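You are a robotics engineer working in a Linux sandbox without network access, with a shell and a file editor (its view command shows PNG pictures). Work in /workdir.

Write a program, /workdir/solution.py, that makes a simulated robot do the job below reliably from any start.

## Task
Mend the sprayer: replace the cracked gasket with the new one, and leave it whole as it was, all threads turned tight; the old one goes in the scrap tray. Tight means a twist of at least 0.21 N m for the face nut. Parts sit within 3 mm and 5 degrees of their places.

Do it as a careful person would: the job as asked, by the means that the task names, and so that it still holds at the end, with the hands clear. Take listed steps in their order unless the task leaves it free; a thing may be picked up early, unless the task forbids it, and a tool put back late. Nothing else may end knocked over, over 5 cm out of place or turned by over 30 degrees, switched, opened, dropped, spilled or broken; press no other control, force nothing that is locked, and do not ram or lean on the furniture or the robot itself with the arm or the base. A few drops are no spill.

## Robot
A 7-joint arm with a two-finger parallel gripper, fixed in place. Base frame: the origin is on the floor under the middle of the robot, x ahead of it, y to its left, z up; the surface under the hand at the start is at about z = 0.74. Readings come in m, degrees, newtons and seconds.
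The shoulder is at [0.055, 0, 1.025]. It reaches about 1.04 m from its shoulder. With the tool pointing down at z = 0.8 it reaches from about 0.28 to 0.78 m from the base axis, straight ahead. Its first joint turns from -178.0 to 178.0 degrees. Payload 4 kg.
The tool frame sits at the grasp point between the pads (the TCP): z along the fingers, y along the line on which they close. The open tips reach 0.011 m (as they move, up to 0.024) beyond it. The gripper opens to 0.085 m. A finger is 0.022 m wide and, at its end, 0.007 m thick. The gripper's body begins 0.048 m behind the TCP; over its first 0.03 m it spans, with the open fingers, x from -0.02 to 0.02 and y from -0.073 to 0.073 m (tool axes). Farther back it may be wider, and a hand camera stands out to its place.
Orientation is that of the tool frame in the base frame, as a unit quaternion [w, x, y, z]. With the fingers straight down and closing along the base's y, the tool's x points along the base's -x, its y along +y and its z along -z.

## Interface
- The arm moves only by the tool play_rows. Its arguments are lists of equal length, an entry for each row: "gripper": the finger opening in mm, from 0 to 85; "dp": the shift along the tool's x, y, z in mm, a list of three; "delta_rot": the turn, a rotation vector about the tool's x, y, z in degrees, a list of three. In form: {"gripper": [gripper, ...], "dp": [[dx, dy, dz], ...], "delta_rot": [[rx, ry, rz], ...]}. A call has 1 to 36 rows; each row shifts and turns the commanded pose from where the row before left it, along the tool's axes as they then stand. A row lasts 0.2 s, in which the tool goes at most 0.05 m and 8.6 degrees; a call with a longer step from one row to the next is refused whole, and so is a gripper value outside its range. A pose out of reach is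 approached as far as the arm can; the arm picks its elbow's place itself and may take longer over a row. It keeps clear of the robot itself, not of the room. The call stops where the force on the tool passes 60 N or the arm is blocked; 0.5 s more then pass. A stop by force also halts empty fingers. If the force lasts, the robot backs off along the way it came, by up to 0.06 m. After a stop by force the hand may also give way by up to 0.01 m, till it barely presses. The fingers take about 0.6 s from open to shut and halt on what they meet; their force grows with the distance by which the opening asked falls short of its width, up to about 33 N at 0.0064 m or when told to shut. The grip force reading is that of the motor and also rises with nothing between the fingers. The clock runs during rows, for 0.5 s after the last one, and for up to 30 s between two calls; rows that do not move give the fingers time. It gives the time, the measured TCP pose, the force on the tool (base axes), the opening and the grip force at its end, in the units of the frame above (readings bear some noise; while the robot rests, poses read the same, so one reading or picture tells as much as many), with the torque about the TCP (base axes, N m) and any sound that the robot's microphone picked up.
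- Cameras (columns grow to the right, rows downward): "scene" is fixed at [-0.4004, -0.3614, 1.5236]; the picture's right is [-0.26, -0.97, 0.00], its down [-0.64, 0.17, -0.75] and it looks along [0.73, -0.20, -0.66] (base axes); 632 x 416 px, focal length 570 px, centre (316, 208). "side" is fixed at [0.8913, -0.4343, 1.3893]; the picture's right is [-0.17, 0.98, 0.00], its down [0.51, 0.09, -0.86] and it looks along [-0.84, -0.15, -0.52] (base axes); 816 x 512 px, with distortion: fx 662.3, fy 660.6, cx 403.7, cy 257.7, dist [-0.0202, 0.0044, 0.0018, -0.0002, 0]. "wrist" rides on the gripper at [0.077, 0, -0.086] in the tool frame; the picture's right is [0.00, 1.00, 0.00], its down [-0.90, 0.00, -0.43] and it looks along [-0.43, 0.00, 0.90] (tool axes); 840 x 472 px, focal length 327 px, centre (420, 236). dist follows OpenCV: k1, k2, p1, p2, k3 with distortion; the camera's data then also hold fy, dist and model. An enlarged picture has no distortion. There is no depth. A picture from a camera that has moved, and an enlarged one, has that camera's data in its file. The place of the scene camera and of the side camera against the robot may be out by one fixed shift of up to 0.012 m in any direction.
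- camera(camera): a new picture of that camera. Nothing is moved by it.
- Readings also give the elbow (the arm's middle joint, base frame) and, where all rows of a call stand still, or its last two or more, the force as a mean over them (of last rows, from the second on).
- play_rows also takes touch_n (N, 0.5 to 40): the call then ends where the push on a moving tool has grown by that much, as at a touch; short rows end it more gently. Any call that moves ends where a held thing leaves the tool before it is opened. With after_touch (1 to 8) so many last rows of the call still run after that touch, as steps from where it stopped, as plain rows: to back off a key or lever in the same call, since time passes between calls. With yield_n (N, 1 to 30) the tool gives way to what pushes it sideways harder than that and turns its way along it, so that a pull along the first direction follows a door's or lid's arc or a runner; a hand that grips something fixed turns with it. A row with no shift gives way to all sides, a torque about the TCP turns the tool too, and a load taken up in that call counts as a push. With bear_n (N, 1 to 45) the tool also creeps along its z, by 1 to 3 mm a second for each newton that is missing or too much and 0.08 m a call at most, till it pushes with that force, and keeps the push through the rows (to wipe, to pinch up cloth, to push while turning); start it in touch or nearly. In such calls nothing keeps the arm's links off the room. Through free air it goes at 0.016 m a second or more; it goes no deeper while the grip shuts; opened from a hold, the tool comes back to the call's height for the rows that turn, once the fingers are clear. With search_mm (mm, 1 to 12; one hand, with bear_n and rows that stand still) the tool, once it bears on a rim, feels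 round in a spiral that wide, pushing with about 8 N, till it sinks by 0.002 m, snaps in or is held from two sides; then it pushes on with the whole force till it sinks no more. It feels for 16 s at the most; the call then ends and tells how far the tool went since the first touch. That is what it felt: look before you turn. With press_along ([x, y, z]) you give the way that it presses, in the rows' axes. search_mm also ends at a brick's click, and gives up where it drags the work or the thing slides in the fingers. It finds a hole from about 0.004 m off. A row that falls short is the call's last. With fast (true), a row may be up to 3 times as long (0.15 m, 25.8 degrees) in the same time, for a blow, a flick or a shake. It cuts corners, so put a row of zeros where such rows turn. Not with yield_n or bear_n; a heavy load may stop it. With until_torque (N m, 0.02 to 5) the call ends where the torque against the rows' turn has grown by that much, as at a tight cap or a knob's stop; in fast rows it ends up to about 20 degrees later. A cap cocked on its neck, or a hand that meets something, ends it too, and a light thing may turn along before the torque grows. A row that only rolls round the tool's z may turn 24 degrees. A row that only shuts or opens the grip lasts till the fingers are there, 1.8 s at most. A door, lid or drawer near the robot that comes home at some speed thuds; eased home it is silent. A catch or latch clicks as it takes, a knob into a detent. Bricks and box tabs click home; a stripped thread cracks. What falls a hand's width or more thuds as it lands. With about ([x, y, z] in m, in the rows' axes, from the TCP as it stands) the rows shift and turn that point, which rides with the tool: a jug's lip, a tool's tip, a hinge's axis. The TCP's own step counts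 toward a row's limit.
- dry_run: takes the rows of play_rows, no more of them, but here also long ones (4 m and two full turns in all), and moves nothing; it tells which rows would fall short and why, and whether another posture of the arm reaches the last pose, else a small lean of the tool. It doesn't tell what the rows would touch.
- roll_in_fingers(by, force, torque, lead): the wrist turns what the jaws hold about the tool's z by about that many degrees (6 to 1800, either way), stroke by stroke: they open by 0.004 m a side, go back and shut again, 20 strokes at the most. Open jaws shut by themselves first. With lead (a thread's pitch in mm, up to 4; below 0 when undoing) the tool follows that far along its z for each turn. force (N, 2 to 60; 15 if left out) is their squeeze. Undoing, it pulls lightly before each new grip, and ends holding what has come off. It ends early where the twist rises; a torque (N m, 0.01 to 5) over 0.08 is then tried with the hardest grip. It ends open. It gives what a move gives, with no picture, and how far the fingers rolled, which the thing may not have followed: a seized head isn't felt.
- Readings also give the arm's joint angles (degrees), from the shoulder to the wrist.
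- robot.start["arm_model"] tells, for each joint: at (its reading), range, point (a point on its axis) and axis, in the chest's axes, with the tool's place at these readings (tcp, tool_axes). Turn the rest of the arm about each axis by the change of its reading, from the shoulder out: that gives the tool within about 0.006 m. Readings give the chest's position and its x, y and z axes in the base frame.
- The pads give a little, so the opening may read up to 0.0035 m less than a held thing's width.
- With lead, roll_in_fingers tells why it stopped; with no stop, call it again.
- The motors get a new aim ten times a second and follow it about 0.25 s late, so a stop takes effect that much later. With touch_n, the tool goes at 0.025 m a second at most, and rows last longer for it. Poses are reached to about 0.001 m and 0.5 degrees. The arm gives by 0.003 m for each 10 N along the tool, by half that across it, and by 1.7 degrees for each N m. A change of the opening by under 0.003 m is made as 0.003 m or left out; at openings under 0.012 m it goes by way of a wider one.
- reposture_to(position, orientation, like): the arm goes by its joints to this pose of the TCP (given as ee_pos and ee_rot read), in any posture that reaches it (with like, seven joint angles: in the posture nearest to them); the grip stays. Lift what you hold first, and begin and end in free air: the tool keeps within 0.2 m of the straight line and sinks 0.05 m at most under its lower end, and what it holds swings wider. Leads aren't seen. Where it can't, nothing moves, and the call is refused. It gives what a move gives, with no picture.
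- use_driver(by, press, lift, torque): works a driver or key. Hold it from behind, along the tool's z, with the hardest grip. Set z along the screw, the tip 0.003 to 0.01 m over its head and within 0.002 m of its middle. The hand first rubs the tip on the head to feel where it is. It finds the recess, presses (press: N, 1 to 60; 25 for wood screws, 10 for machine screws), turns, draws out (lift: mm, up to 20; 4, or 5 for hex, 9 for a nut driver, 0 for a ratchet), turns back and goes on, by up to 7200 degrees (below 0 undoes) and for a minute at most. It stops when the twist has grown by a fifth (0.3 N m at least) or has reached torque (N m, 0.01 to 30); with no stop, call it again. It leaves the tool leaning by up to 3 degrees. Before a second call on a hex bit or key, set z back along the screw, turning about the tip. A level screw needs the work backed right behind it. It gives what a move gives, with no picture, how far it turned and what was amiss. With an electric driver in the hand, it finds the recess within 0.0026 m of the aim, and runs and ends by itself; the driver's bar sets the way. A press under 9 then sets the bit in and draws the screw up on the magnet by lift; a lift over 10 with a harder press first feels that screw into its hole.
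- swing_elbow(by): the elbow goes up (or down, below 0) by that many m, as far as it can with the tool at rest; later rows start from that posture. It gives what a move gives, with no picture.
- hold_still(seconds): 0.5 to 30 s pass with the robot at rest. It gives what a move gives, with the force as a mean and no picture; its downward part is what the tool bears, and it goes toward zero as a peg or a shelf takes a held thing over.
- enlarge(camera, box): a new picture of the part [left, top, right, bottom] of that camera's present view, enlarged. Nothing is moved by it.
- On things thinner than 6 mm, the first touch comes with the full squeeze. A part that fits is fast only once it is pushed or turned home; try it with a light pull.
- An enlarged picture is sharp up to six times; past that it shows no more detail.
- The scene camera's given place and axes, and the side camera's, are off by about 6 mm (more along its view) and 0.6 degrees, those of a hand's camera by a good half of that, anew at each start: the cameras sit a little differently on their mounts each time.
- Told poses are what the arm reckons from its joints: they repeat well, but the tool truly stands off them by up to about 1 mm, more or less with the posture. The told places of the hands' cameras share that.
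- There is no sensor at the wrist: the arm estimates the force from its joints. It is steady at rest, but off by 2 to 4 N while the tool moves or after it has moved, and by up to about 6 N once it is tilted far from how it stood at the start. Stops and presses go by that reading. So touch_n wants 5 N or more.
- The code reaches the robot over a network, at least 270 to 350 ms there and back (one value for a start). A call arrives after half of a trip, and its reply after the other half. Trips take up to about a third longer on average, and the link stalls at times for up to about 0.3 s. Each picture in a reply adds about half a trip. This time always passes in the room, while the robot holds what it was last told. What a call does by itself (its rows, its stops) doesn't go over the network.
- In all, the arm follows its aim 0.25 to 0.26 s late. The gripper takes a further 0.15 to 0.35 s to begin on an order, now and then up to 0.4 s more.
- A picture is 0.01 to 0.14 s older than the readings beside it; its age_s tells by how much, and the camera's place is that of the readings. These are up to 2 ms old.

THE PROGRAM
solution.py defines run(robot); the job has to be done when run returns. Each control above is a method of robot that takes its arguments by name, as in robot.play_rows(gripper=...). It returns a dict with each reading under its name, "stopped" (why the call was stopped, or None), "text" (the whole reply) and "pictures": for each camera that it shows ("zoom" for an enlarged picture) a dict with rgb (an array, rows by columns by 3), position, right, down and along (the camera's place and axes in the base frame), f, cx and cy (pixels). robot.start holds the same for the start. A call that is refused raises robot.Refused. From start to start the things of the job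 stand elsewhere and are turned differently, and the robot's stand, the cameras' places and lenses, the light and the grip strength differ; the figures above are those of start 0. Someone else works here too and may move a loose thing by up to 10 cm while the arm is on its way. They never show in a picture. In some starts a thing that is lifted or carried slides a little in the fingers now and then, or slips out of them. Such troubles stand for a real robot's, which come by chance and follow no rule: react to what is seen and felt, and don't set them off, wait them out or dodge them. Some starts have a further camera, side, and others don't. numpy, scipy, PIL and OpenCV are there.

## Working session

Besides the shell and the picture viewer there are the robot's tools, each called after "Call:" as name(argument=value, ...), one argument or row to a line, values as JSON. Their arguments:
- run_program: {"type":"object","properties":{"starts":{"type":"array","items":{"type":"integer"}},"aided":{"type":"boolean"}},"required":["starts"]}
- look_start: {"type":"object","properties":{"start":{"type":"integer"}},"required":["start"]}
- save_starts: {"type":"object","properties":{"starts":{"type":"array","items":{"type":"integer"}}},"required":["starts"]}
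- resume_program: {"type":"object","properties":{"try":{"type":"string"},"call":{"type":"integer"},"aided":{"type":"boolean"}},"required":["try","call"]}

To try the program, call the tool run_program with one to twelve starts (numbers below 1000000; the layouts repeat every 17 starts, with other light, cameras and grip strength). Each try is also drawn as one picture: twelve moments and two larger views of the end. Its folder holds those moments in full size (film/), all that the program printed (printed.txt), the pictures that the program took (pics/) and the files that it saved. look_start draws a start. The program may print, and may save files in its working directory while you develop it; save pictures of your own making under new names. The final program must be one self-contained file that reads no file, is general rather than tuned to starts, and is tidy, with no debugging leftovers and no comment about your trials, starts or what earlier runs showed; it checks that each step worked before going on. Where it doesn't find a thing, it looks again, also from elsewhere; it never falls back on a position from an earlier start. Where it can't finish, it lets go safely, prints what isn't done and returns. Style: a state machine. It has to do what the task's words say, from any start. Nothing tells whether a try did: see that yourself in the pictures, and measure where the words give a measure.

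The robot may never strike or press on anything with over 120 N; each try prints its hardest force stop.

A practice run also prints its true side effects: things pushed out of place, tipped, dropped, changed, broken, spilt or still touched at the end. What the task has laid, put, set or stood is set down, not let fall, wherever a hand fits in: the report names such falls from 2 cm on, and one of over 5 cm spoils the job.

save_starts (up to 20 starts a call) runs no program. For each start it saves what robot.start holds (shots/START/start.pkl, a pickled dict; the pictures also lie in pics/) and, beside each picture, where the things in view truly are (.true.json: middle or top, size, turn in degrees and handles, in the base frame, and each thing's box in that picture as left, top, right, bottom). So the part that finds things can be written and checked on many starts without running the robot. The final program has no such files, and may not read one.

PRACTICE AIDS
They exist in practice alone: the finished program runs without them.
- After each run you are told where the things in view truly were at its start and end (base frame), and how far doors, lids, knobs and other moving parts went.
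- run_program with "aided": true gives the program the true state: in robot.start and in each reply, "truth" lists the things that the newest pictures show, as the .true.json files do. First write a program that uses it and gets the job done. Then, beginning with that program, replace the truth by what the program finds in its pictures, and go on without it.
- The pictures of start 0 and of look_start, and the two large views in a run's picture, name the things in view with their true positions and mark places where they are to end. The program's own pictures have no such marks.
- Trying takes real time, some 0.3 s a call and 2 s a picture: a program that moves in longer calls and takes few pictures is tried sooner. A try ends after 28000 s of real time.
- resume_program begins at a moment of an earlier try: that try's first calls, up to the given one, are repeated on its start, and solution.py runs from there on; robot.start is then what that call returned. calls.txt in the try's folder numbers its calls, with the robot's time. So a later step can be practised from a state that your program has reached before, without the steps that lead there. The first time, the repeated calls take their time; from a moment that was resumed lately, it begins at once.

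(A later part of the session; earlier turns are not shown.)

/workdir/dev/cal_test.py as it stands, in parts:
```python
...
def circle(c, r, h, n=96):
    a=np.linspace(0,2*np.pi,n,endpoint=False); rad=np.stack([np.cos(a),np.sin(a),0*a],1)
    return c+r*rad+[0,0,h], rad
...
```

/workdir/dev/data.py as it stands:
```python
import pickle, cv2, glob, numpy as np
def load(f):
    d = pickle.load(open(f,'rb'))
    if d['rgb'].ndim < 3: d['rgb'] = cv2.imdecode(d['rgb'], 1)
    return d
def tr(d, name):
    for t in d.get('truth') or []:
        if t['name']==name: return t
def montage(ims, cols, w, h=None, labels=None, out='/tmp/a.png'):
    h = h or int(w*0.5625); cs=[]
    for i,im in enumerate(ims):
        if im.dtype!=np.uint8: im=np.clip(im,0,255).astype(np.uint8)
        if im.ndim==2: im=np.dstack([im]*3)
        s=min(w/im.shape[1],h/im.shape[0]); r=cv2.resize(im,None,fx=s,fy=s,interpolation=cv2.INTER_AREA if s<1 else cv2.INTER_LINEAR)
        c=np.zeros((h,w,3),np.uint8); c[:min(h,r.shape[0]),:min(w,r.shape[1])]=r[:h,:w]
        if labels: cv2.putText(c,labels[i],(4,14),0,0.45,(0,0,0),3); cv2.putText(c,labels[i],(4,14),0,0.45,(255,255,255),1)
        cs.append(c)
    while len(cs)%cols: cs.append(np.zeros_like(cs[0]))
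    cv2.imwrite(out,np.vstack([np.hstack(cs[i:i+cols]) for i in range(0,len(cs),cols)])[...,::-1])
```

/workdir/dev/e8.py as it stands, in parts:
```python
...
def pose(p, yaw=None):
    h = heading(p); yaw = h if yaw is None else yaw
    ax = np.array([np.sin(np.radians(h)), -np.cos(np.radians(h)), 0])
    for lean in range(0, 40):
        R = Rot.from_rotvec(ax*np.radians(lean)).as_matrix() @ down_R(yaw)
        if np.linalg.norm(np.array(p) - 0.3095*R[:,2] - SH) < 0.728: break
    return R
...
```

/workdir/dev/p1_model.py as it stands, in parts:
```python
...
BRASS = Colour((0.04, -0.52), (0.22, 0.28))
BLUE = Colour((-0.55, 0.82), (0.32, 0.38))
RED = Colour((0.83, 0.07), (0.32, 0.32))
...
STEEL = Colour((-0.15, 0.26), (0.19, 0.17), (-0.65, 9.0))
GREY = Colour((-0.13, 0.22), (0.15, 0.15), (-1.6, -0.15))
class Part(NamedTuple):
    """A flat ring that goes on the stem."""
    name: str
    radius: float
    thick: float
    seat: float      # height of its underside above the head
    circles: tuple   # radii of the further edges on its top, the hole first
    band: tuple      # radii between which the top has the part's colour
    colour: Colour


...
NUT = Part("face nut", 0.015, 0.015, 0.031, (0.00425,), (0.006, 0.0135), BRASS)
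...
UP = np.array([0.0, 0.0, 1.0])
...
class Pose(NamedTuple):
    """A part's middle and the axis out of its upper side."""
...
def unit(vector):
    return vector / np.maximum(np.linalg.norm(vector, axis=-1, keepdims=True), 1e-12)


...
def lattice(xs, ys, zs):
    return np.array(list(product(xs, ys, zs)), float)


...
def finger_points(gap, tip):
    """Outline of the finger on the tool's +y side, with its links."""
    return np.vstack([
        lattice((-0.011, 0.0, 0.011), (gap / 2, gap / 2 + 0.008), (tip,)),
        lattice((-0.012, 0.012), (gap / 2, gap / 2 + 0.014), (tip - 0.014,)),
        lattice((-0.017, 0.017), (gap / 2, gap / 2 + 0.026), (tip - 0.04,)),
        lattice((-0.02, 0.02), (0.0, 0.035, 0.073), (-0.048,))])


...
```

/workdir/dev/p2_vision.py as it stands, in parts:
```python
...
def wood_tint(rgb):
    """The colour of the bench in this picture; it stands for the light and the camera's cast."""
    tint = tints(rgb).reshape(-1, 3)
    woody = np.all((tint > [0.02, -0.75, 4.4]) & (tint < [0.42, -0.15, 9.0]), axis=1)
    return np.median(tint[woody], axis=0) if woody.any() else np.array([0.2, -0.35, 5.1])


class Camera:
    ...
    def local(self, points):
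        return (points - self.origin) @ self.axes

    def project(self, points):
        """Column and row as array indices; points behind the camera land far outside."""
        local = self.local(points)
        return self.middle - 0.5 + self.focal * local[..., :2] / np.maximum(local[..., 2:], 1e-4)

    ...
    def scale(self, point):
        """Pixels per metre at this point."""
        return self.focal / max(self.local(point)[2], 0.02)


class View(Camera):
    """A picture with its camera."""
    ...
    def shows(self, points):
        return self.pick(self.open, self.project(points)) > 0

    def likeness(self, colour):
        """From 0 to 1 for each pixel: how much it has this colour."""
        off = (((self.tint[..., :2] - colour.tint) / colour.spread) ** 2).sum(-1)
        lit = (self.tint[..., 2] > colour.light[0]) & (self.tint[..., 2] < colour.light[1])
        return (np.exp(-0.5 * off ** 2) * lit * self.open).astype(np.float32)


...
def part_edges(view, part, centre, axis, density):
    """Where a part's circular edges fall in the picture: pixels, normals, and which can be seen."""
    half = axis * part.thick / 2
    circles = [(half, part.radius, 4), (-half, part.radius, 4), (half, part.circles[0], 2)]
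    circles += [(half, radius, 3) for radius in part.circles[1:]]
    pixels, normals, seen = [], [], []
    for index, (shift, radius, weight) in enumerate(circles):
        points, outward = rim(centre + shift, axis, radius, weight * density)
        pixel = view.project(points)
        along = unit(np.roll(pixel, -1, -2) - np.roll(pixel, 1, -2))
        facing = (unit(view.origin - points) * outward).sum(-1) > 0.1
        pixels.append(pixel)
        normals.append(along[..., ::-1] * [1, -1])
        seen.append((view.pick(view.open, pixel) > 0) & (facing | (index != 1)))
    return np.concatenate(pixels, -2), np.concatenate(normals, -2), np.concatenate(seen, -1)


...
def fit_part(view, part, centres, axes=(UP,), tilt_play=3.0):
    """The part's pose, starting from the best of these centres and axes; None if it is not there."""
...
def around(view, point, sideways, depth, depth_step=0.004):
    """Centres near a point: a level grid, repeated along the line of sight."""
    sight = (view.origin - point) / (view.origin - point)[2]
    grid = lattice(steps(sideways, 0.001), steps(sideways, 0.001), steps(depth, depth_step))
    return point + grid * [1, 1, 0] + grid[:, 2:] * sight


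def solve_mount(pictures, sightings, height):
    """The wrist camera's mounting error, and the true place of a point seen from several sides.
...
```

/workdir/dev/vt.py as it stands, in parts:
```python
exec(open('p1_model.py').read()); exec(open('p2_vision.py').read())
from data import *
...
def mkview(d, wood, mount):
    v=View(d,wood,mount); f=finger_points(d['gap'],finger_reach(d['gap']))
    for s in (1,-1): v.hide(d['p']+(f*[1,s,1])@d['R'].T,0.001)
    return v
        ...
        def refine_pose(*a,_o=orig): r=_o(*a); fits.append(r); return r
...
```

View /tmp/a.png

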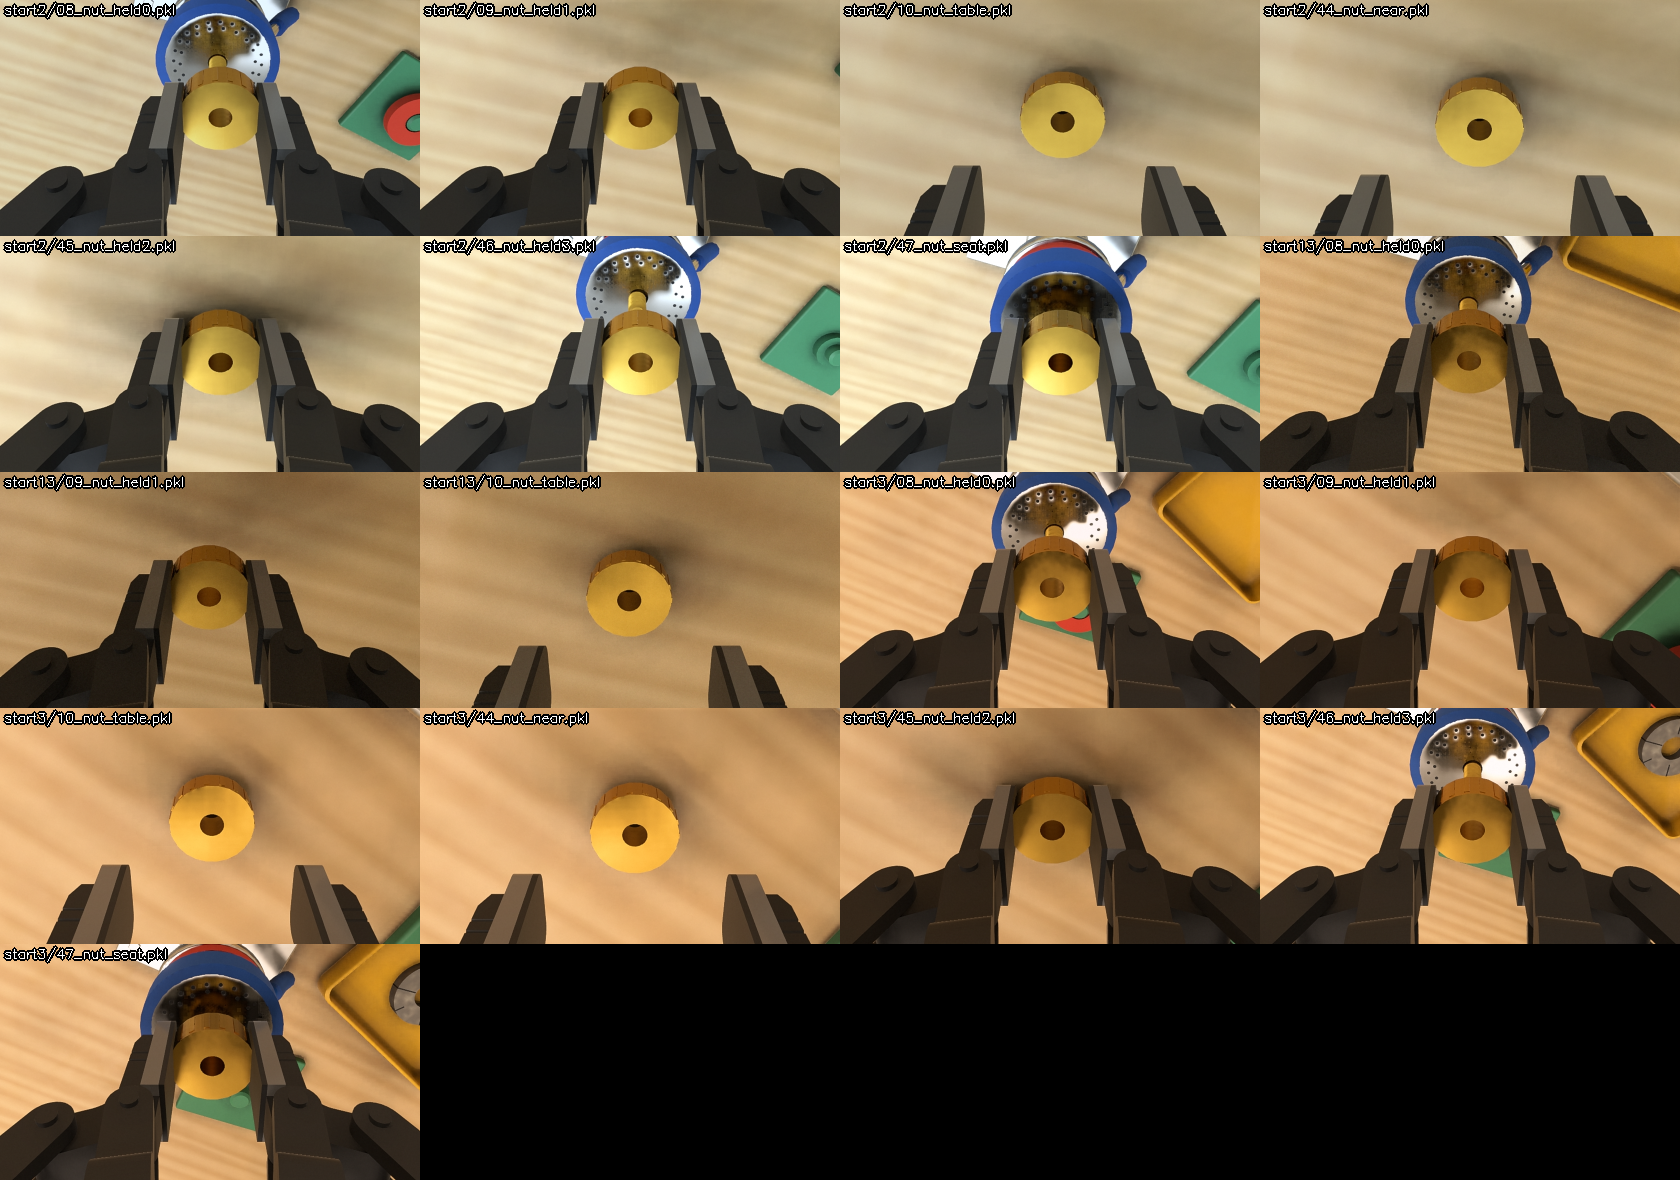

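```bash
cd /workdir/dev && cat > ov.py <<'E'
import sys; sys.argv=sys.argv[:1]
src=open('vt.py').read().split("if __name__")[0]; exec(src)
def calib(s):
    R=f'../runs/009_start{s}/'; wood=wood_tint(load(glob.glob(R+'*survey.pkl')[0])['rgb'])
    pics=[];seen=[]
    for f in sorted(glob.glob(R+'*_cal*.pkl')):
        d=load(f); v=View(d,wood); c=np.array(tr(d,'face nut')['centre'])
        p=fit_part(v,NUT,around(v,c,0.009,0.008),tilt_play=0.2)
        if p is None: continue
        pics.append((v.origin,v.axes)); seen.append(v.local(p.centre))
    mount,pt,rms=solve_mount(pics,seen,0.8785)
    return R,wood,mount,pt-c
def draw(d,v,part,pose,col=(255,0,0),im=None):
    im=cv2.resize(d['rgb'],None,fx=2,fy=2,interpolation=cv2.INTER_CUBIC) if im is None else im
    px,n,seen=part_edges(v,part,pose.centre,pose.axis,20)
    for p,s in zip(px,seen):
        if s: cv2.circle(im,tuple(np.rint((p+0.5)*2-0.5).astype(int)),1,col,-1)
    return im
if __name__=='__main__':
    ims=[]
    for s in (2,3):
        R,wood,mount,err=calib(s)
        for f in ['45_nut_held2','44_nut_near']:
            d=load(R+f+'.pkl'); v=mkview(d,wood,mount); c=np.array(tr(d,'face nut')['centre'])+err*[1,1,0]
            im=draw(d,v,NUT,Pose(c,UP)); p=refine_pose(v,v.likeness(BRASS),NUT,Pose(c,UP),5); print((p.pose.centre-c)*1e3,p.pose.tilt,p.edges)
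            im=draw(d,v,NUT,p.pose,(0,255,255),im)
            u=(v.project(c)*2).astype(int); ims.append(im[u[1]-230:u[1]+230,u[0]-230:u[0]+230])
    montage(ims,2,700,700)
E
python ov.py
```

```text
[ 0.02167531  0.45663719 -1.22160836] 1.0169320528814605 0.77
[-0.03476136  0.35362611  0.34351962] 0.6824562007334392 0.8590604026845637
[-0.40879872  0.32511111 -0.6454731 ] 0.7490659701045723 0.82
[-0.287185    0.9761593   0.42898653] 0.40638267462121574 0.8791946308724832
```

View /tmp/a.png

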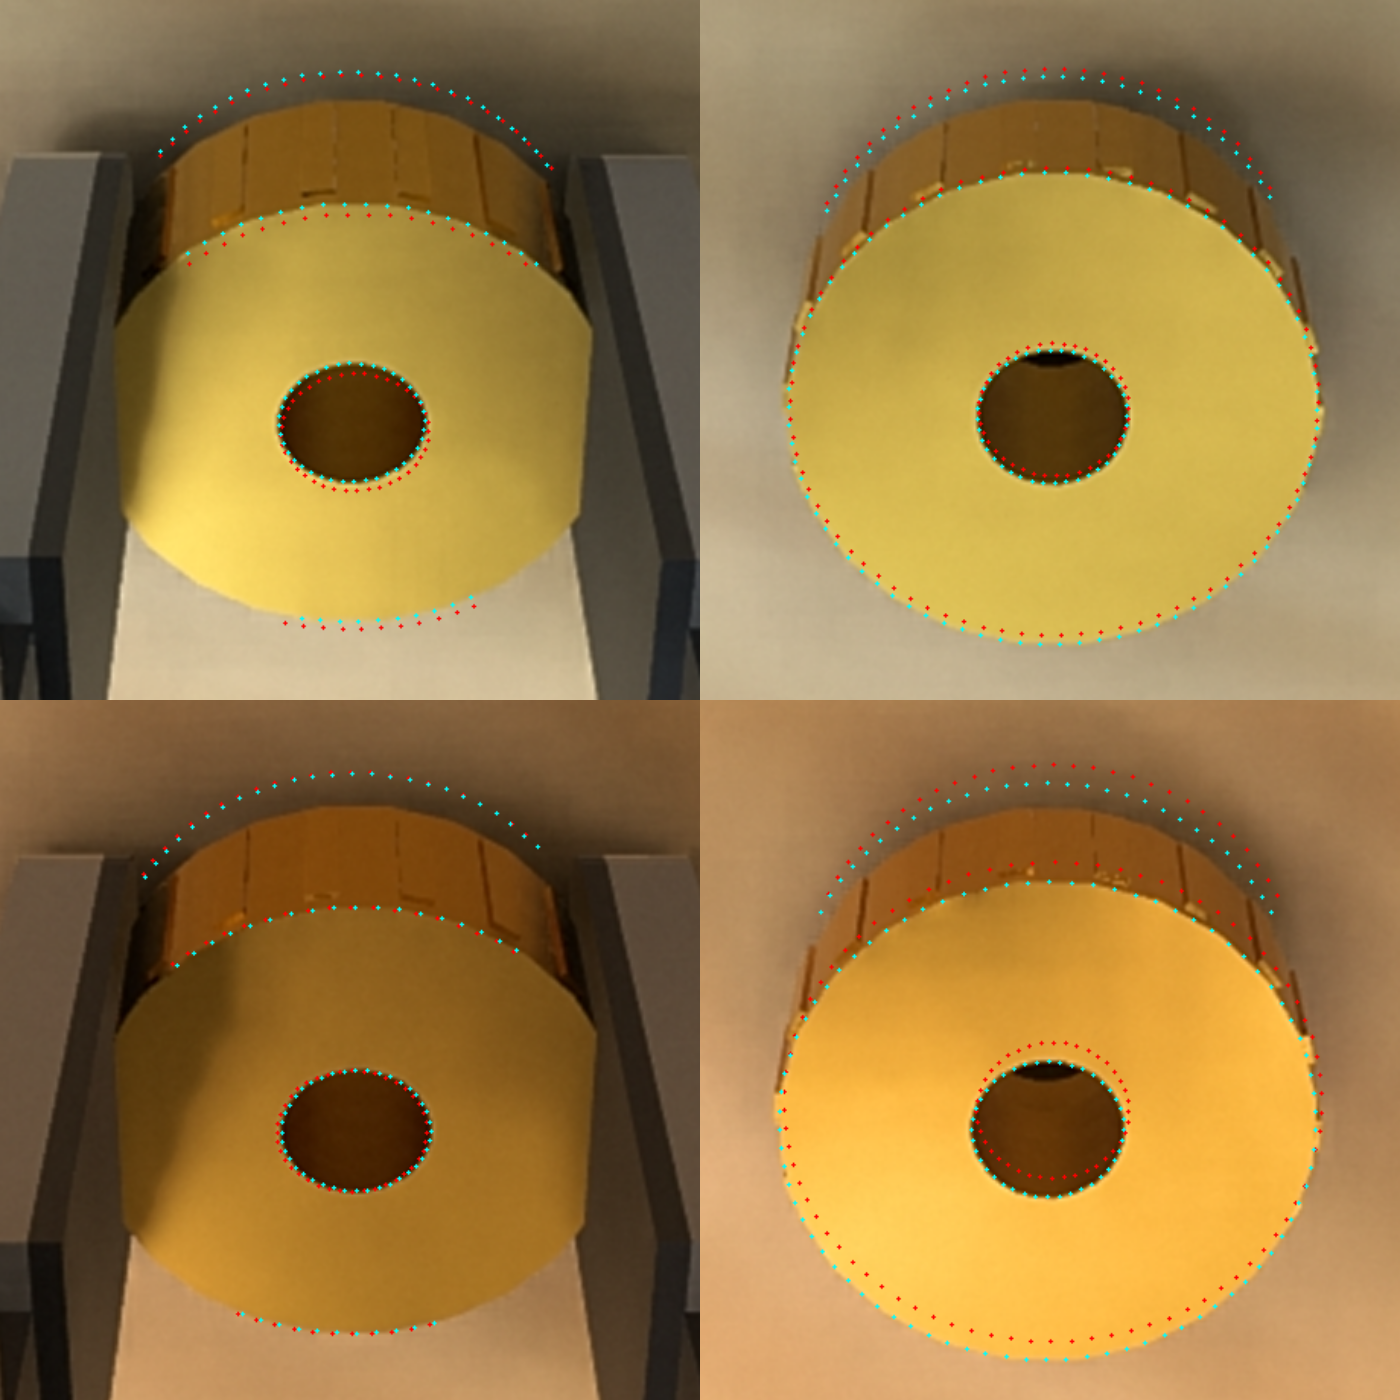

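```bash
cd /workdir/dev && cat > geo.py <<'E'
exec(open('ov.py').read().split("if __name__=='__main__':\n    ims")[0])
# for each view: fit top circles (free pose, level), then measure side depth, radii by 1-D scans
res={}
for s in (2,3,5,11,13):
    R,wood,mount,err=calib(s)
    for f in sorted(glob.glob(R+'*.pkl')):
        n=f.split('/')[-1][3:-4]; k=n.split('_')[0]
        if k not in PARTS or not any(w in n for w in('table','near','stem','_on','held2')): continue
        d=load(f); v=mkview(d,wood,mount); part=PARTS[k]; t=tr(d,part.name); c=np.array(t['centre'])
        p=fit_part(v,part,around(v,c,0.003,0.0),tilt_play=0.1)
        if p is None: continue
        tone=cv2.GaussianBlur(v.tone,(0,0),0.8); sc=v.scale(c)
        top=p.centre+UP*part.thick/2
        def strength(cen,r,side):
            pts,out=rim(cen,UP,r,80); px=v.project(pts); al=unit(np.roll(px,-1,0)-np.roll(px,1,0)); nn=al[:,::-1]*[1,-1]
            ok=v.shows(pts)
            if side: ok&=(unit(v.origin-pts)*out).sum(-1)>0.2
            a=cv2.remap(tone,*(px+nn*0.5).astype(np.float32).T[:,None,:],cv2.INTER_LINEAR)[0]; b=cv2.remap(tone,*(px-nn*0.5).astype(np.float32).T[:,None,:],cv2.INTER_LINEAR)[0]
            return np.median(np.linalg.norm(a-b,axis=1)[ok]) if ok.any() else 0
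        ds=np.arange(0.004,0.018,0.0001); side=ds[np.argmax([strength(top-UP*x,part.radius,1) for x in ds])]
        rr=[]
        for r0 in (part.radius,)+part.circles:
            rs=r0+np.arange(-0.0008,0.0008,0.00003); rr.append(rs[np.argmax([strength(top,r,0) for r in rs])]*1e3)
        res.setdefault((k,n.split('_')[1]),[]).append([side*1e3,(p.centre-c)[2]*1e3]+rr)
for k,v in sorted(res.items()): print(k,len(v),np.median(v,0).round(2),np.std(v,0).round(2))
E
python geo.py
```

```text
('disc', 'held2') 3 [ 9.   -0.12 23.54  4.58] [0.05 0.29 0.05 0.01]
('disc', 'near') 3 [ 8.9   0.8  23.54  4.55] [0.05 0.3  0.01 0.01]
('disc', 'on') 3 [ 8.9   0.9  23.48  4.58] [0.08 0.21 0.01 0.04]
('disc', 'stem') 4 [ 8.95  0.9  23.49  4.64] [0.11 0.28 0.01 0.06]
('disc', 'table') 3 [ 8.9   0.7  23.51  4.58] [0.22 0.22 0.02 0.01]
('face', 'held2') 3 [13.9   0.12 29.04  4.61 24.51] [0.05 0.37 0.05 0.02 0.06]
('face', 'near') 3 [13.9  -0.23 28.98  4.61 24.54] [0.12 0.2  0.   0.01 0.02]
('face', 'on') 3 [14.   -0.34 28.98  4.58 24.54] [0.08 0.19 0.04 0.04 0.05]
('face', 'stem') 5 [14.   -0.25 28.98  4.58 24.48] [0.08 0.1  0.01 0.06 0.03]
('face', 'table') 4 [13.85 -0.04 28.98  4.58 24.56] [0.05 0.16 0.   0.02 0.02]
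('new', 'held2') 3 [ 8.2  -0.07 26.07 10.33] [0.05 0.47 0.12 0.04]
('new', 'near') 3 [ 8.1   0.06 26.01 10.33] [0.05 0.22 0.01 0.01]
('new', 'on') 3 [12.7  -0.11 25.98 10.39] [1.44 0.19 0.02 0.02]
('nut', 'held2') 3 [11.   -0.37 15.01  4.26] [0.05 0.2  0.05 0.01]
('nut', 'near') 3 [11.    0.46 14.95  4.26] [0.17 0.3  0.03 0.  ]
('nut', 'table') 5 [11.    0.21 14.98  4.26] [0.13 0.31 0.04 0.02]
('old', 'stem') 3 [12.1  -0.04 26.04 10.36] [0.48 0.38 0.01 0.  ]
('old', 'table') 3 [ 7.9  -0.27 25.98 10.39] [1.86 0.18 0.01 0.01]
```

```bash
cd /workdir/dev && cat > m1.py <<'E'
from data import *
fs=[f for s in (3,) for f in sorted(glob.glob(f'../runs/009_start{s}/*.pkl')) if 'nut' not in f and 'held2' not in f and 'held0' not in f and 'cal' not in f][:30]
montage([load(f)['rgb'] for f in fs],5,380,labels=[f[12:] for f in fs])
E
python m1.py
```

```text
(no output)
```

View /tmp/a.png

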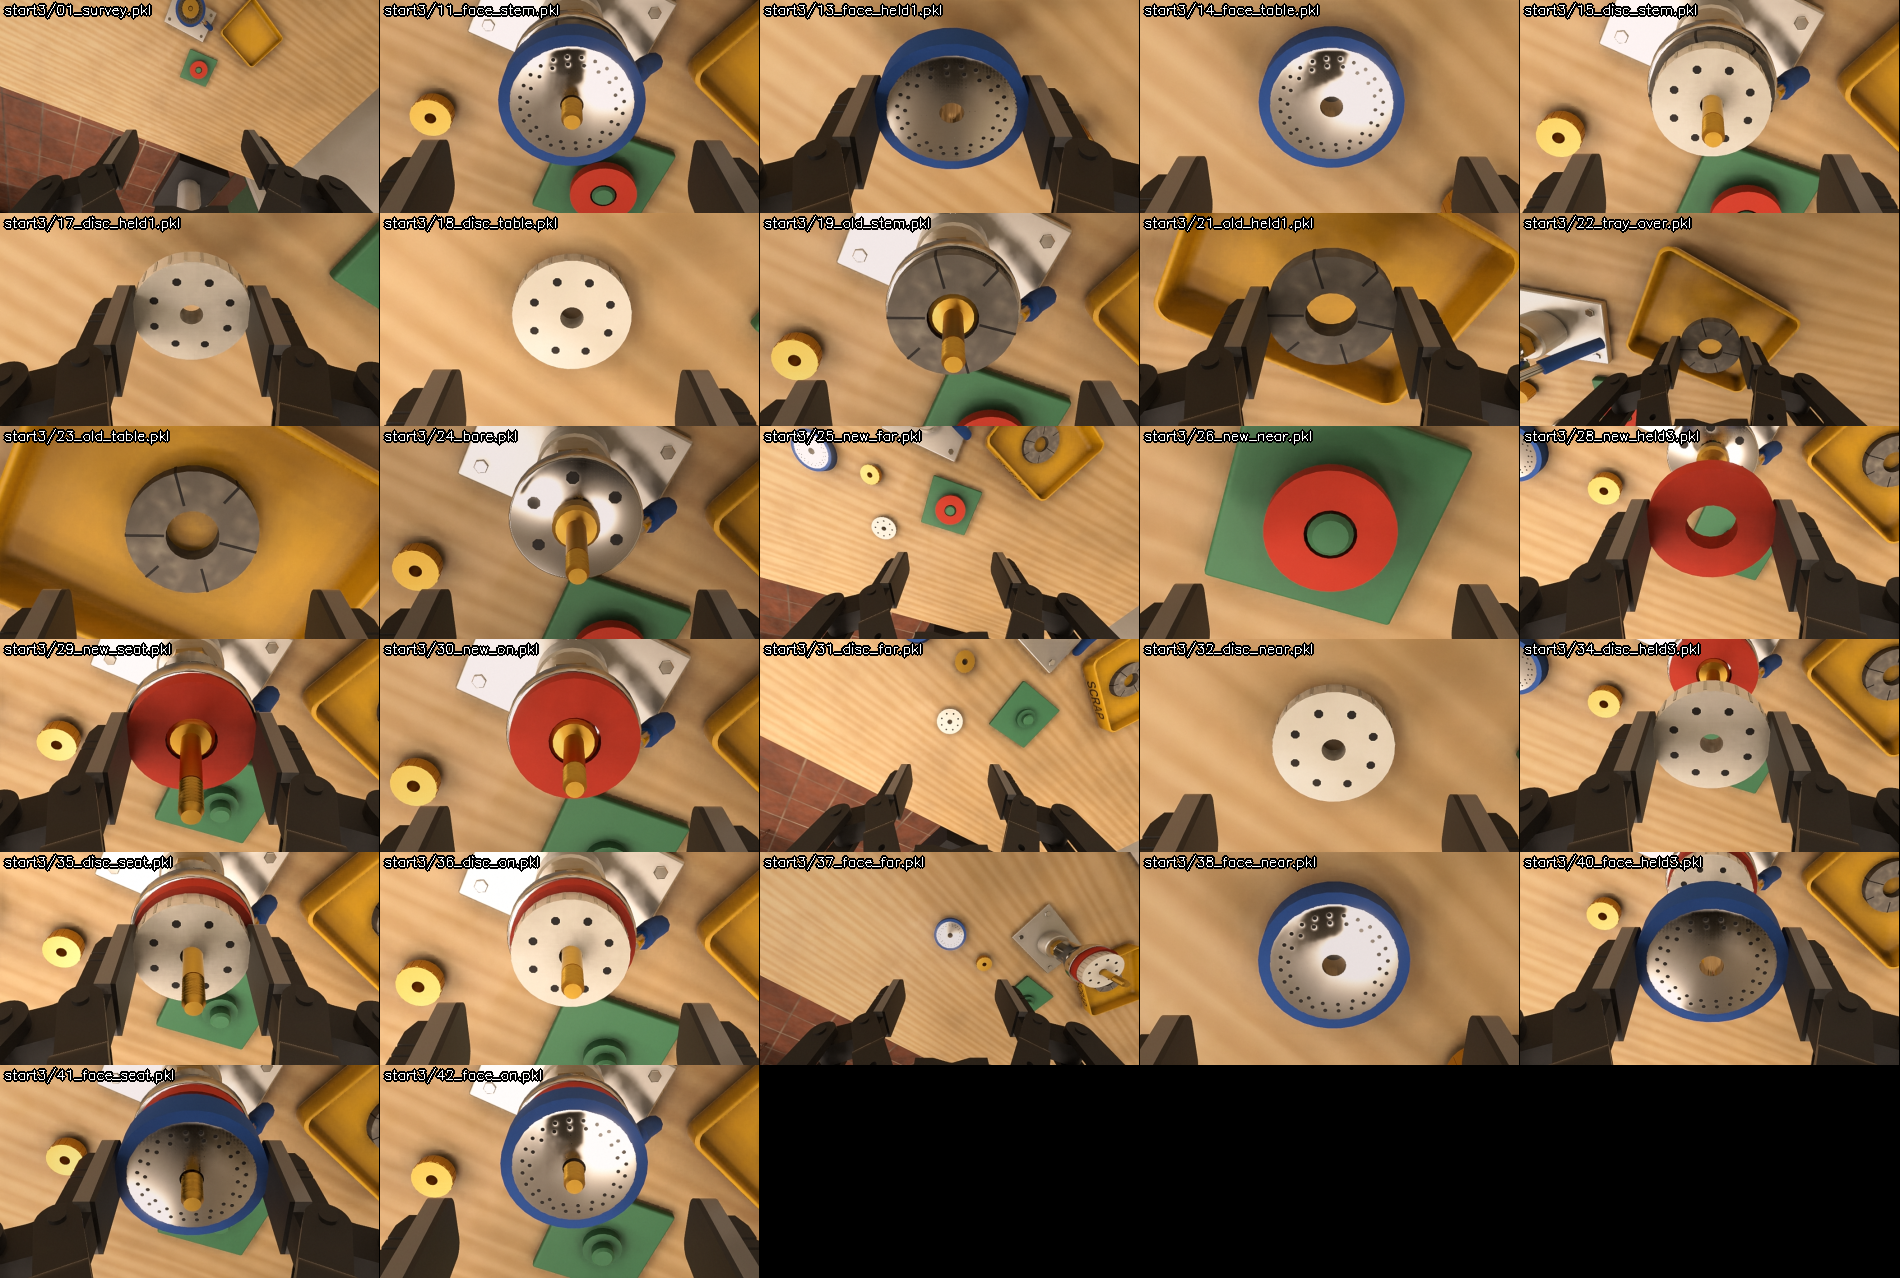

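```bash
cd /workdir/dev && cat > m2.py <<'E'
import pickle, numpy as np
from scipy.spatial.transform import Rotation as Rot
from data import *
ims=[]
for s in range(17):
    d=pickle.load(open(f'../shots/{s}/start.pkl','rb')); w=d['pictures']['wrist']
    q=d['ee_rot']; R=Rot.from_quat([*q[1:],q[0]]).as_matrix()
    print(s, w['rgb'].shape, round(w['f'],1), w['cx'], w['cy'], w.get('dist'), (R.T@(np.array(w['position'])-d['ee_pos'])).round(4), (R.T@w['along']).round(3), {k:(p['rgb'].shape[:2],round(p['f']),p.get('model'),p.get('dist')) for k,p in d['pictures'].items() if k!='wrist'} if s<6 else '')
    ims.append(d['pictures']['scene']['rgb'])
montage(ims,5,380,250,labels=[str(i) for i in range(17)])
E
python m2.py; grep -h "roll\|jaws" ../runs/007_start0/printed.txt | tail -12 | cut -c1-420; tail -30 ../runs/008_start0/printed.txt | cut -c1-260; ls ../runs/009_start2/pics | head -5
```

```text
0 (472, 840, 3) 326.9 420.0 236.0 None [ 0.0765  0.0001 -0.0855] [-0.431 -0.001  0.902] {'scene': ((416, 632), 570, None, None), 'side': ((512, 816), 662, 'radial', array([-0.0202,  0.0044,  0.0018, -0.0002,  0.    ]))}
1 (472, 840, 3) 326.9 420.0 236.0 None [ 0.0768  0.001  -0.0856] [-0.43   0.002  0.903] {'scene': ((416, 632), 572, None, None), 'side': ((512, 816), 676, 'radial', array([-0.0202,  0.0044,  0.0018, -0.0002,  0.    ]))}
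2 (472, 840, 3) 326.9 420.0 236.0 None [ 0.0762  0.0006 -0.0857] [-0.429 -0.     0.903] {'scene': ((416, 632), 572, None, None), 'side': ((512, 816), 676, 'radial', array([-0.0202,  0.0044,  0.0018, -0.0002,  0.    ]))}
3 (472, 840, 3) 326.9 420.0 236.0 None [ 0.0776  0.0003 -0.0858] [-0.431 -0.001  0.902] {'scene': ((416, 632), 572, None, None), 'side': ((512, 816), 676, 'radial', array([-0.0202,  0.0044,  0.0018, -0.0002,  0.    ]))}
4 (472, 840, 3) 326.9 420.0 236.0 None [ 0.0775 -0.0004 -0.0854] [-0.43   0.001  0.903] {'scene': ((416, 632), 572, None, None), 'side': ((512, 816), 676, 'radial', array([-0.0202,  0.0044,  0.0018, -0.0002,  0.    ]))}
5 (472, 840, 3) 326.9 420.0 236.0 None [ 0.0764 -0.0002 -0.0851] [-0.431 -0.     0.902] {'scene': ((416, 632), 572, None, None), 'side': ((512, 816), 676, 'radial', array([-0.0202,  0.0044,  0.0018, -0.0002,  0.    ]))}
6 (472, 840, 3) 326.9 420.0 236.0 None [ 0.0777 -0.0002 -0.0855] [-0.43   0.001  0.903] 
7 (472, 840, 3) 326.9 420.0 236.0 None [ 0.0771 -0.0003 -0.0857] [-0.429  0.     0.903] 
8 (472, 840, 3) 326.9 420.0 236.0 None [ 0.0761  0.0002 -0.0855] [-0.429  0.001  0.904] 
9 (472, 840, 3) 326.9 420.0 236.0 None [ 0.0767  0.0003 -0.0852] [-0.431  0.002  0.903] 
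10 (472, 840, 3) 326.9 420.0 236.0 None [ 0.0766 -0.0005 -0.0855] [-0.43   0.001  0.903] 
11 (472, 840, 3) 326.9 420.0 236.0 None [ 0.0764  0.0001 -0.0857] [-0.429  0.001  0.903] 
12 (472, 840, 3) 326.9 420.0 236.0 None [ 0.0763 -0.0007 -0.0853] [-0.431 -0.     0.902] 
13 (472, 840, 3) 326.9 420.0 236.0 None [ 0.0763  0.0006 -0.0857] [-0.429  0.     0.903] 
14 (472, 840, 3) 326.9 420.0 236.0 None [ 0.0765  0.0007 -0.0856] [-0.43  -0.     0.903] 
15 (472, 840, 3) 326.9 420.0 236.0 None [ 0.0765 -0.0003 -0.0856] [-0.431  0.001  0.902] 
16 (472, 840, 3) 326.9 420.0 236.0 None [ 0.0773 -0.0002 -0.0855] [-0.431  0.     0.902] 
jaws 703.1 [0.2997, -0.6142, 0.8984] yaw -59.7 tilt 0.6 F [-1.3, 1.5, 1.0] M [0.09, -0.35, 0.21] gap 0.0276 33.2 | 
1 0 yaw -60.8 Mz 0.54 gap 0.0281 nut -172.0 None
1 0 yaw -61.6 Mz 0.55 gap 0.0281 nut -172.0 None
0 45 yaw -62.8 Mz 0.11 gap 0.0451 nut 0 None
0 0 yaw -62.5 Mz 0.31 gap 0.0281 nut -172.0 None
1 0 yaw -62.5 Mz 0.76 gap 0.0281 nut -173.0 None
1 0 yaw -63.8 Mz 0.59 gap 0.0283 nut -173.0 None
1 0 yaw -64.7 Mz 0.65 gap 0.0283 nut -173.0 None
0 45 yaw -65.9 Mz 0.14 gap 0.0456 nut 0 None
0 0 yaw -65.7 Mz 0.19 gap 0.0283 nut -173.0 None
1 0 yaw -65.7 Mz 0.73 gap 0.0283 nut -174.0 None
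1 0 yaw -66.7 Mz 0.67 gap 0.0283 nut -174.0 None
1 0 yaw -67.7 Mz 0.59 gap 0.0288 nut -174.0 None
0 45 yaw -68.9 Mz 0.16 gap 0.0449 nut 0 None
0 0 yaw -68.7 Mz 0.17 gap 0.0288 nut -174.0 None
    grip2 []
0 45 yaw -68.7 Mz 0.15 gap 0.0449 nut 0 None
15.0 45 yaw -83.8 Mz 0.05 gap 0.0449 nut 0 None
15.0 45 yaw -98.8 Mz 0.15 gap 0.0449 nut 0 None
0 0 yaw -98.8 Mz 0.12 gap 0.0288 nut -174.0 None
    grip3 []
1 0 yaw -99.8 Mz 0.14 gap 0.0288 nut -174.0 None
1 0 yaw -100.6 Mz 0.15 gap 0.0288 nut -174.0 None
1 0 yaw -101.9 Mz 0.2 gap 0.0283 nut -174.0 None
0 45 yaw -101.4 Mz 0.22 gap 0.0449 nut 0 None
 780.6 [0.3002, -0.615, 0.8989] yaw 163.2 tilt 0.3 F [2.8, 1.4, 0.1] M [-0.03, 0.32, 0.16] gap 0.0432 0.0 | fingers rolled: 90.0 / strokes: 3
    nut_a [([0.3, -0.615, 0.878], -174.0, 0)]
 796.3 [0.3001, -0.6151, 0.8989] yaw 134.0 tilt 0.5 F [1.8, -0.4, -1.5] M [0.12, 0.24, 0.12] gap 0.042 0.1 | fingers rolled: 90.0 / strokes: 2
    nut_b [([0.3, -0.615, 0.878], -175.0, 0)]
 805.3 [0.2996, -0.6153, 0.8988] yaw -135.7 tilt 0.7 F [1.5, -2.1, 0.5] M [0.31, 0.13, 0.04] gap 0.0449 0.1 | fingers rolled: -90.0 / strokes: 2
    nut_c [([0.3, -0.615, 0.878], -173.0, 0)]
000_scene.json
000_scene.png
000_side.json
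000_side.png
000_wrist.json
```

View /tmp/a.png

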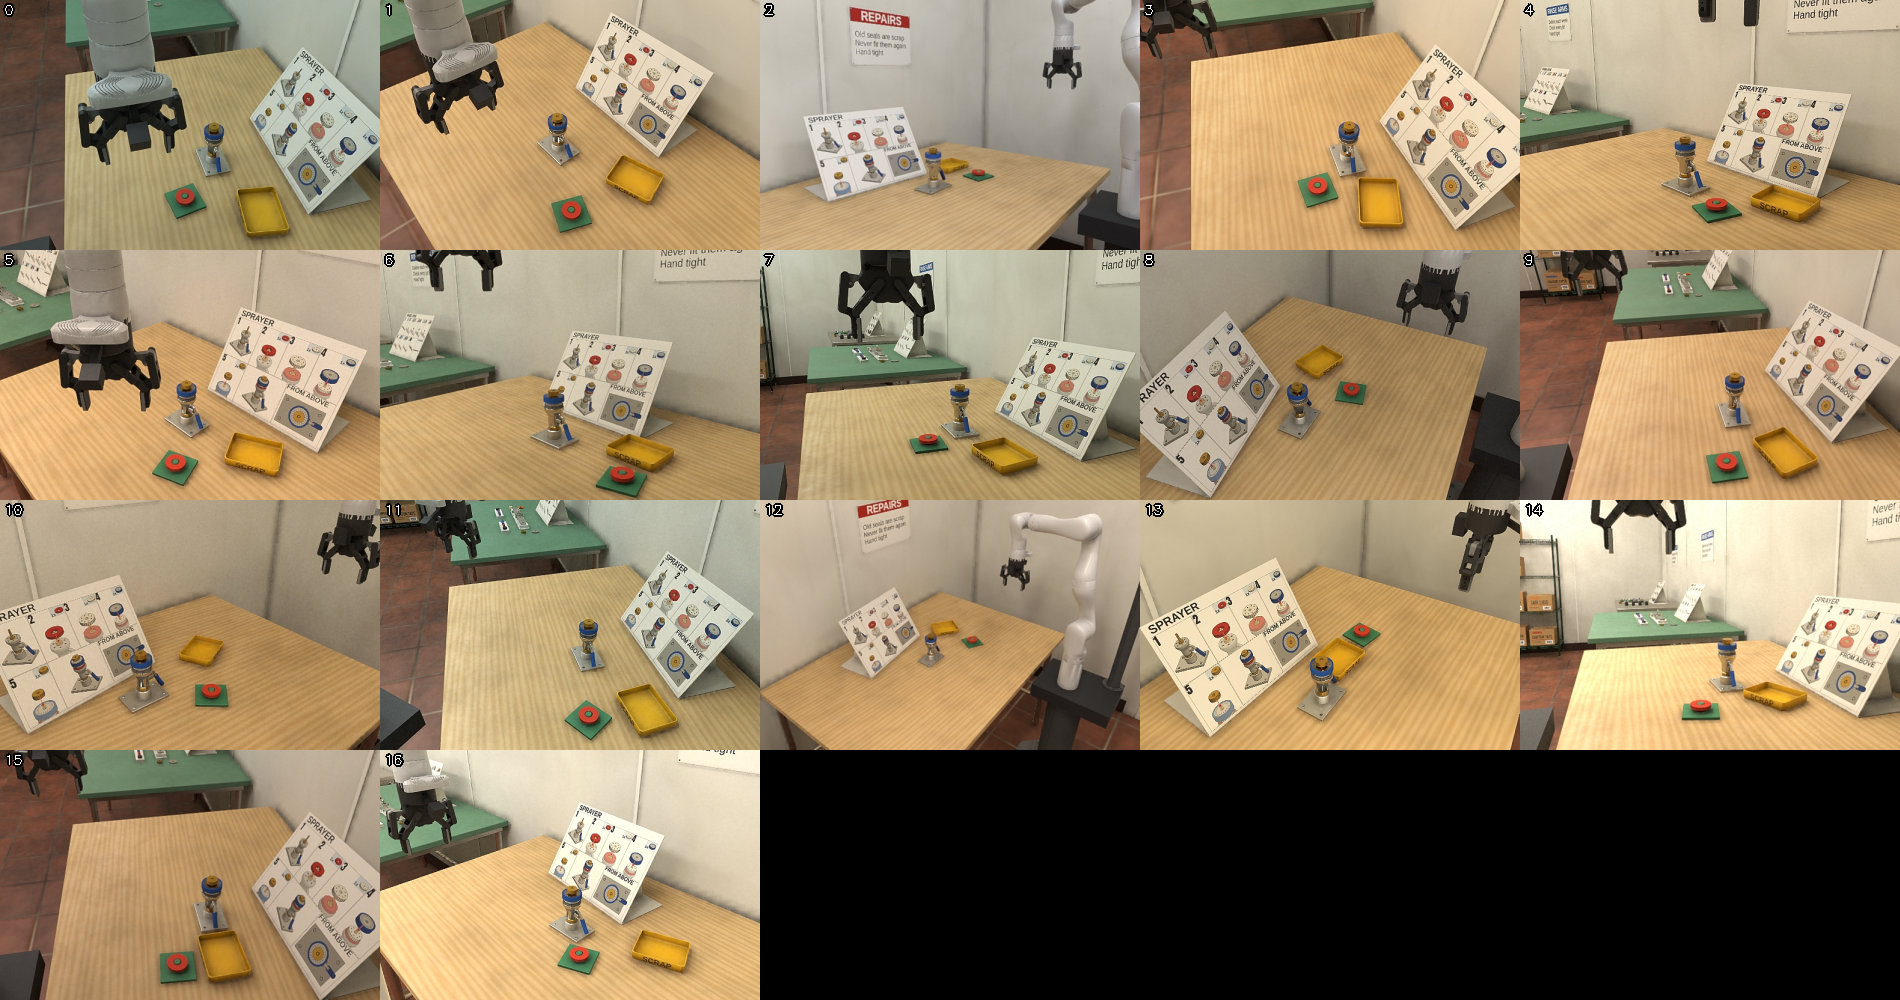

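```bash
cd /workdir/dev && python - <<'E'
import re
s=open('p1_model.py').read()
s=s.replace('''    thick: float
    seat: float      # height of its underside above the head
''','''    thick: float
    side: float      # how far down from the top it keeps its full radius
    seat: float      # height of its underside above the head
''')
s=re.sub(r'OLD = Part.*?WORN =','''OLD = Part("cracked gasket", 0.026, 0.008, 0.008, 0.0, (0.01035,), (0.013, 0.024), GREY)
NEW = Part("new gasket", 0.026, 0.008, 0.008, 0.0, (0.01035,), (0.013, 0.024), RED)
DISC = Part("flow disc", 0.0236, 0.009, 0.009, 0.008, (0.0046,), (0.007, 0.0215), STEEL)
FACE = Part("spray face", 0.029, 0.014, 0.014, 0.017, (0.0046, 0.0245), (0.0257, 0.028), BLUE)
NUT = Part("face nut", 0.015, 0.015, 0.011, 0.031, (0.00425,), (0.006, 0.0135), BRASS)
WORN =''',s,flags=re.S)
s=s.replace('''        lattice((-0.02, 0.02), (0.0, 0.035, 0.073), (-0.048,))])''','''        lattice((-0.02, 0.02), (0.02, 0.073), (-0.048,))])''')
open('p1_model.py','w').write(s)
s=open('p2_vision.py').read()
s=s.replace('''    half = axis * part.thick / 2
    circles = [(half, part.radius, 4), (-half, part.radius, 4), (half, part.circles[0], 2)]
    circles += [(half, radius, 3) for radius in part.circles[1:]]''','''    top = axis * part.thick / 2
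    circles = [(top, part.radius, 4), (top - axis * part.side, part.radius, 4), (top, part.circles[0], 2)]
    circles += [(top, radius, 3) for radius in part.circles[1:]]''')
open('p2_vision.py','w').write(s)
E
python vt.py v 2>&1 | tr ';' '\n' | grep -i "nut\|FAIL\|mount\|nofit"
```

```text
1 mount [-2.1  1.2  0.1] [-0.12 -0.05 -0.02] err [0.68 1.06 0.5 ] rms 0.51
nut_held0 e0.95 c0.96 t0.2 [0.3, 1.5, 0.3] y0.1
 nut_held1 e1.00 c0.98 t0.6 [0.1, 1.0, -0.4] y-0.3
 nut_table e0.97 c0.99 t0.2 [0.3, 1.0, 0.3]
 nut_near e0.97 c1.00 t0.2 [0.3, 1.0, 0.3]
 nut_held2 e1.00 c0.98 t0.3 [0.7, 0.9, -0.6] y-0.2
 nut_held3 e0.99 c0.96 t0.5 [1.0, 1.4, -0.8] y-0.5
 nut_seat e0.97 c0.99 t0.4 [0.7, 1.0, 0.1]
nofit ../runs/009_start2/03_cal1.pkl
nofit ../runs/009_start2/04_cal2.pkl
2 mount [-2.7 -0.4 -1.2] [-0.15 -0.42 -0.1 ] err [1.05 0.75 0.5 ] rms 0.16
nut_held0 e0.97 c0.99 t0.5 [1.5, 1.3, -0.6] y-0.4
 nut_held1 e0.97 c0.99 t0.2 [0.5, 1.6, -0.4] y-0.7
 nut_table e0.97 c1.00 t0.4 [0.8, 1.1, 0.4]
 nut_near e0.97 c1.00 t0.4 [1.0, 1.1, 0.3]
 nut_held2 e0.99 c1.00 t0.1 [1.3, 0.5, -0.6] y-0.4
 nut_held3 e0.98 c0.98 t0.2 [1.0, 0.8, -0.6] y-1.1
 nut_seat e0.99 c0.97 t0.2 [1.2, 0.7, -0.1]
3 mount [-0.1  1.5 -0.5] [ 0.11 -0.13 -0.05] err [-1.47 -0.37  0.5 ] rms 0.4
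nut_held0 e0.99 c0.95 t1.7 [-1.8, -0.7, -0.3] y0.9
 nut_held1 e0.98 c0.93 t1.8 [-1.7, 0.3, -0.2] y0.7
 nut_table e0.98 c0.99 t0.3 [-1.8, 0.6, 0.3]
 nut_near e0.99 c0.99 t0.3 [-1.8, 0.6, 0.4]
 nut_held2 e1.00 c0.94 t0.9 [-1.8, -0.2, -0.4] y0.7
 nut_held3 e1.00 c0.95 t0.7 [-1.2, -0.1, -0.4] y1.0
 nut_seat e0.97 c0.96 t0.5 [-1.5, -0.5, -0.1]
5 mount [-0.9  0.9 -2.2] [ 0.26 -0.14 -0.04] err [1.04 0.77 0.5 ] rms 0.43
nut_held0 e0.96 c1.00 t0.6 [0.7, 0.6, 0.1] y-0.1
 nut_held1 e1.00 c1.00 t0.4 [-0.2, 0.7, -0.1] y0.3
 nut_table e0.99 c1.00 t0.2 [0.4, 0.6, 0.3]
11 mount [-2.1 -0.2  0.8] [0.73 0.39 0.17] err [ 0.8 -0.5  0.5] rms 0.59
nut_held0 e0.91 c0.99 t0.7 [0.1, 0.1, -0.0] y-0.4
 nut_held1 e1.00 c1.00 t0.8 [0.2, -0.1, -0.5] y-0.6
 nut_table e0.98 c0.99 t0.3 [0.1, -0.3, -0.0]
 nut_near e0.99 c1.00 t0.5 [0.3, -0.2, 0.1]
 nut_held2 e1.00 c1.00 t0.4 [0.5, 0.1, -0.7] y-0.6
 nut_held3 e0.96 c1.00 t0.5 [0.4, 0.4, -0.7] y-0.1
 nut_seat e0.96 c1.00 t0.9 [0.4, -0.1, -0.2]
nofit ../runs/009_start13/04_cal2.pkl
13 mount [ 0.3 -1.9  0.2] [0.21 0.04 0.05] err [0.05 0.73 0.5 ] rms 0.42
nut_held0 e0.99 c0.93 t1.3 [-0.8, -0.2, -0.5] y-0.1
 nut_held1 e1.00 c0.98 t1.1 [-0.6, 0.1, -0.2] y-0.5
 nut_table e0.99 c1.00 t0.2 [-0.5, 0.4, 0.2]
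```

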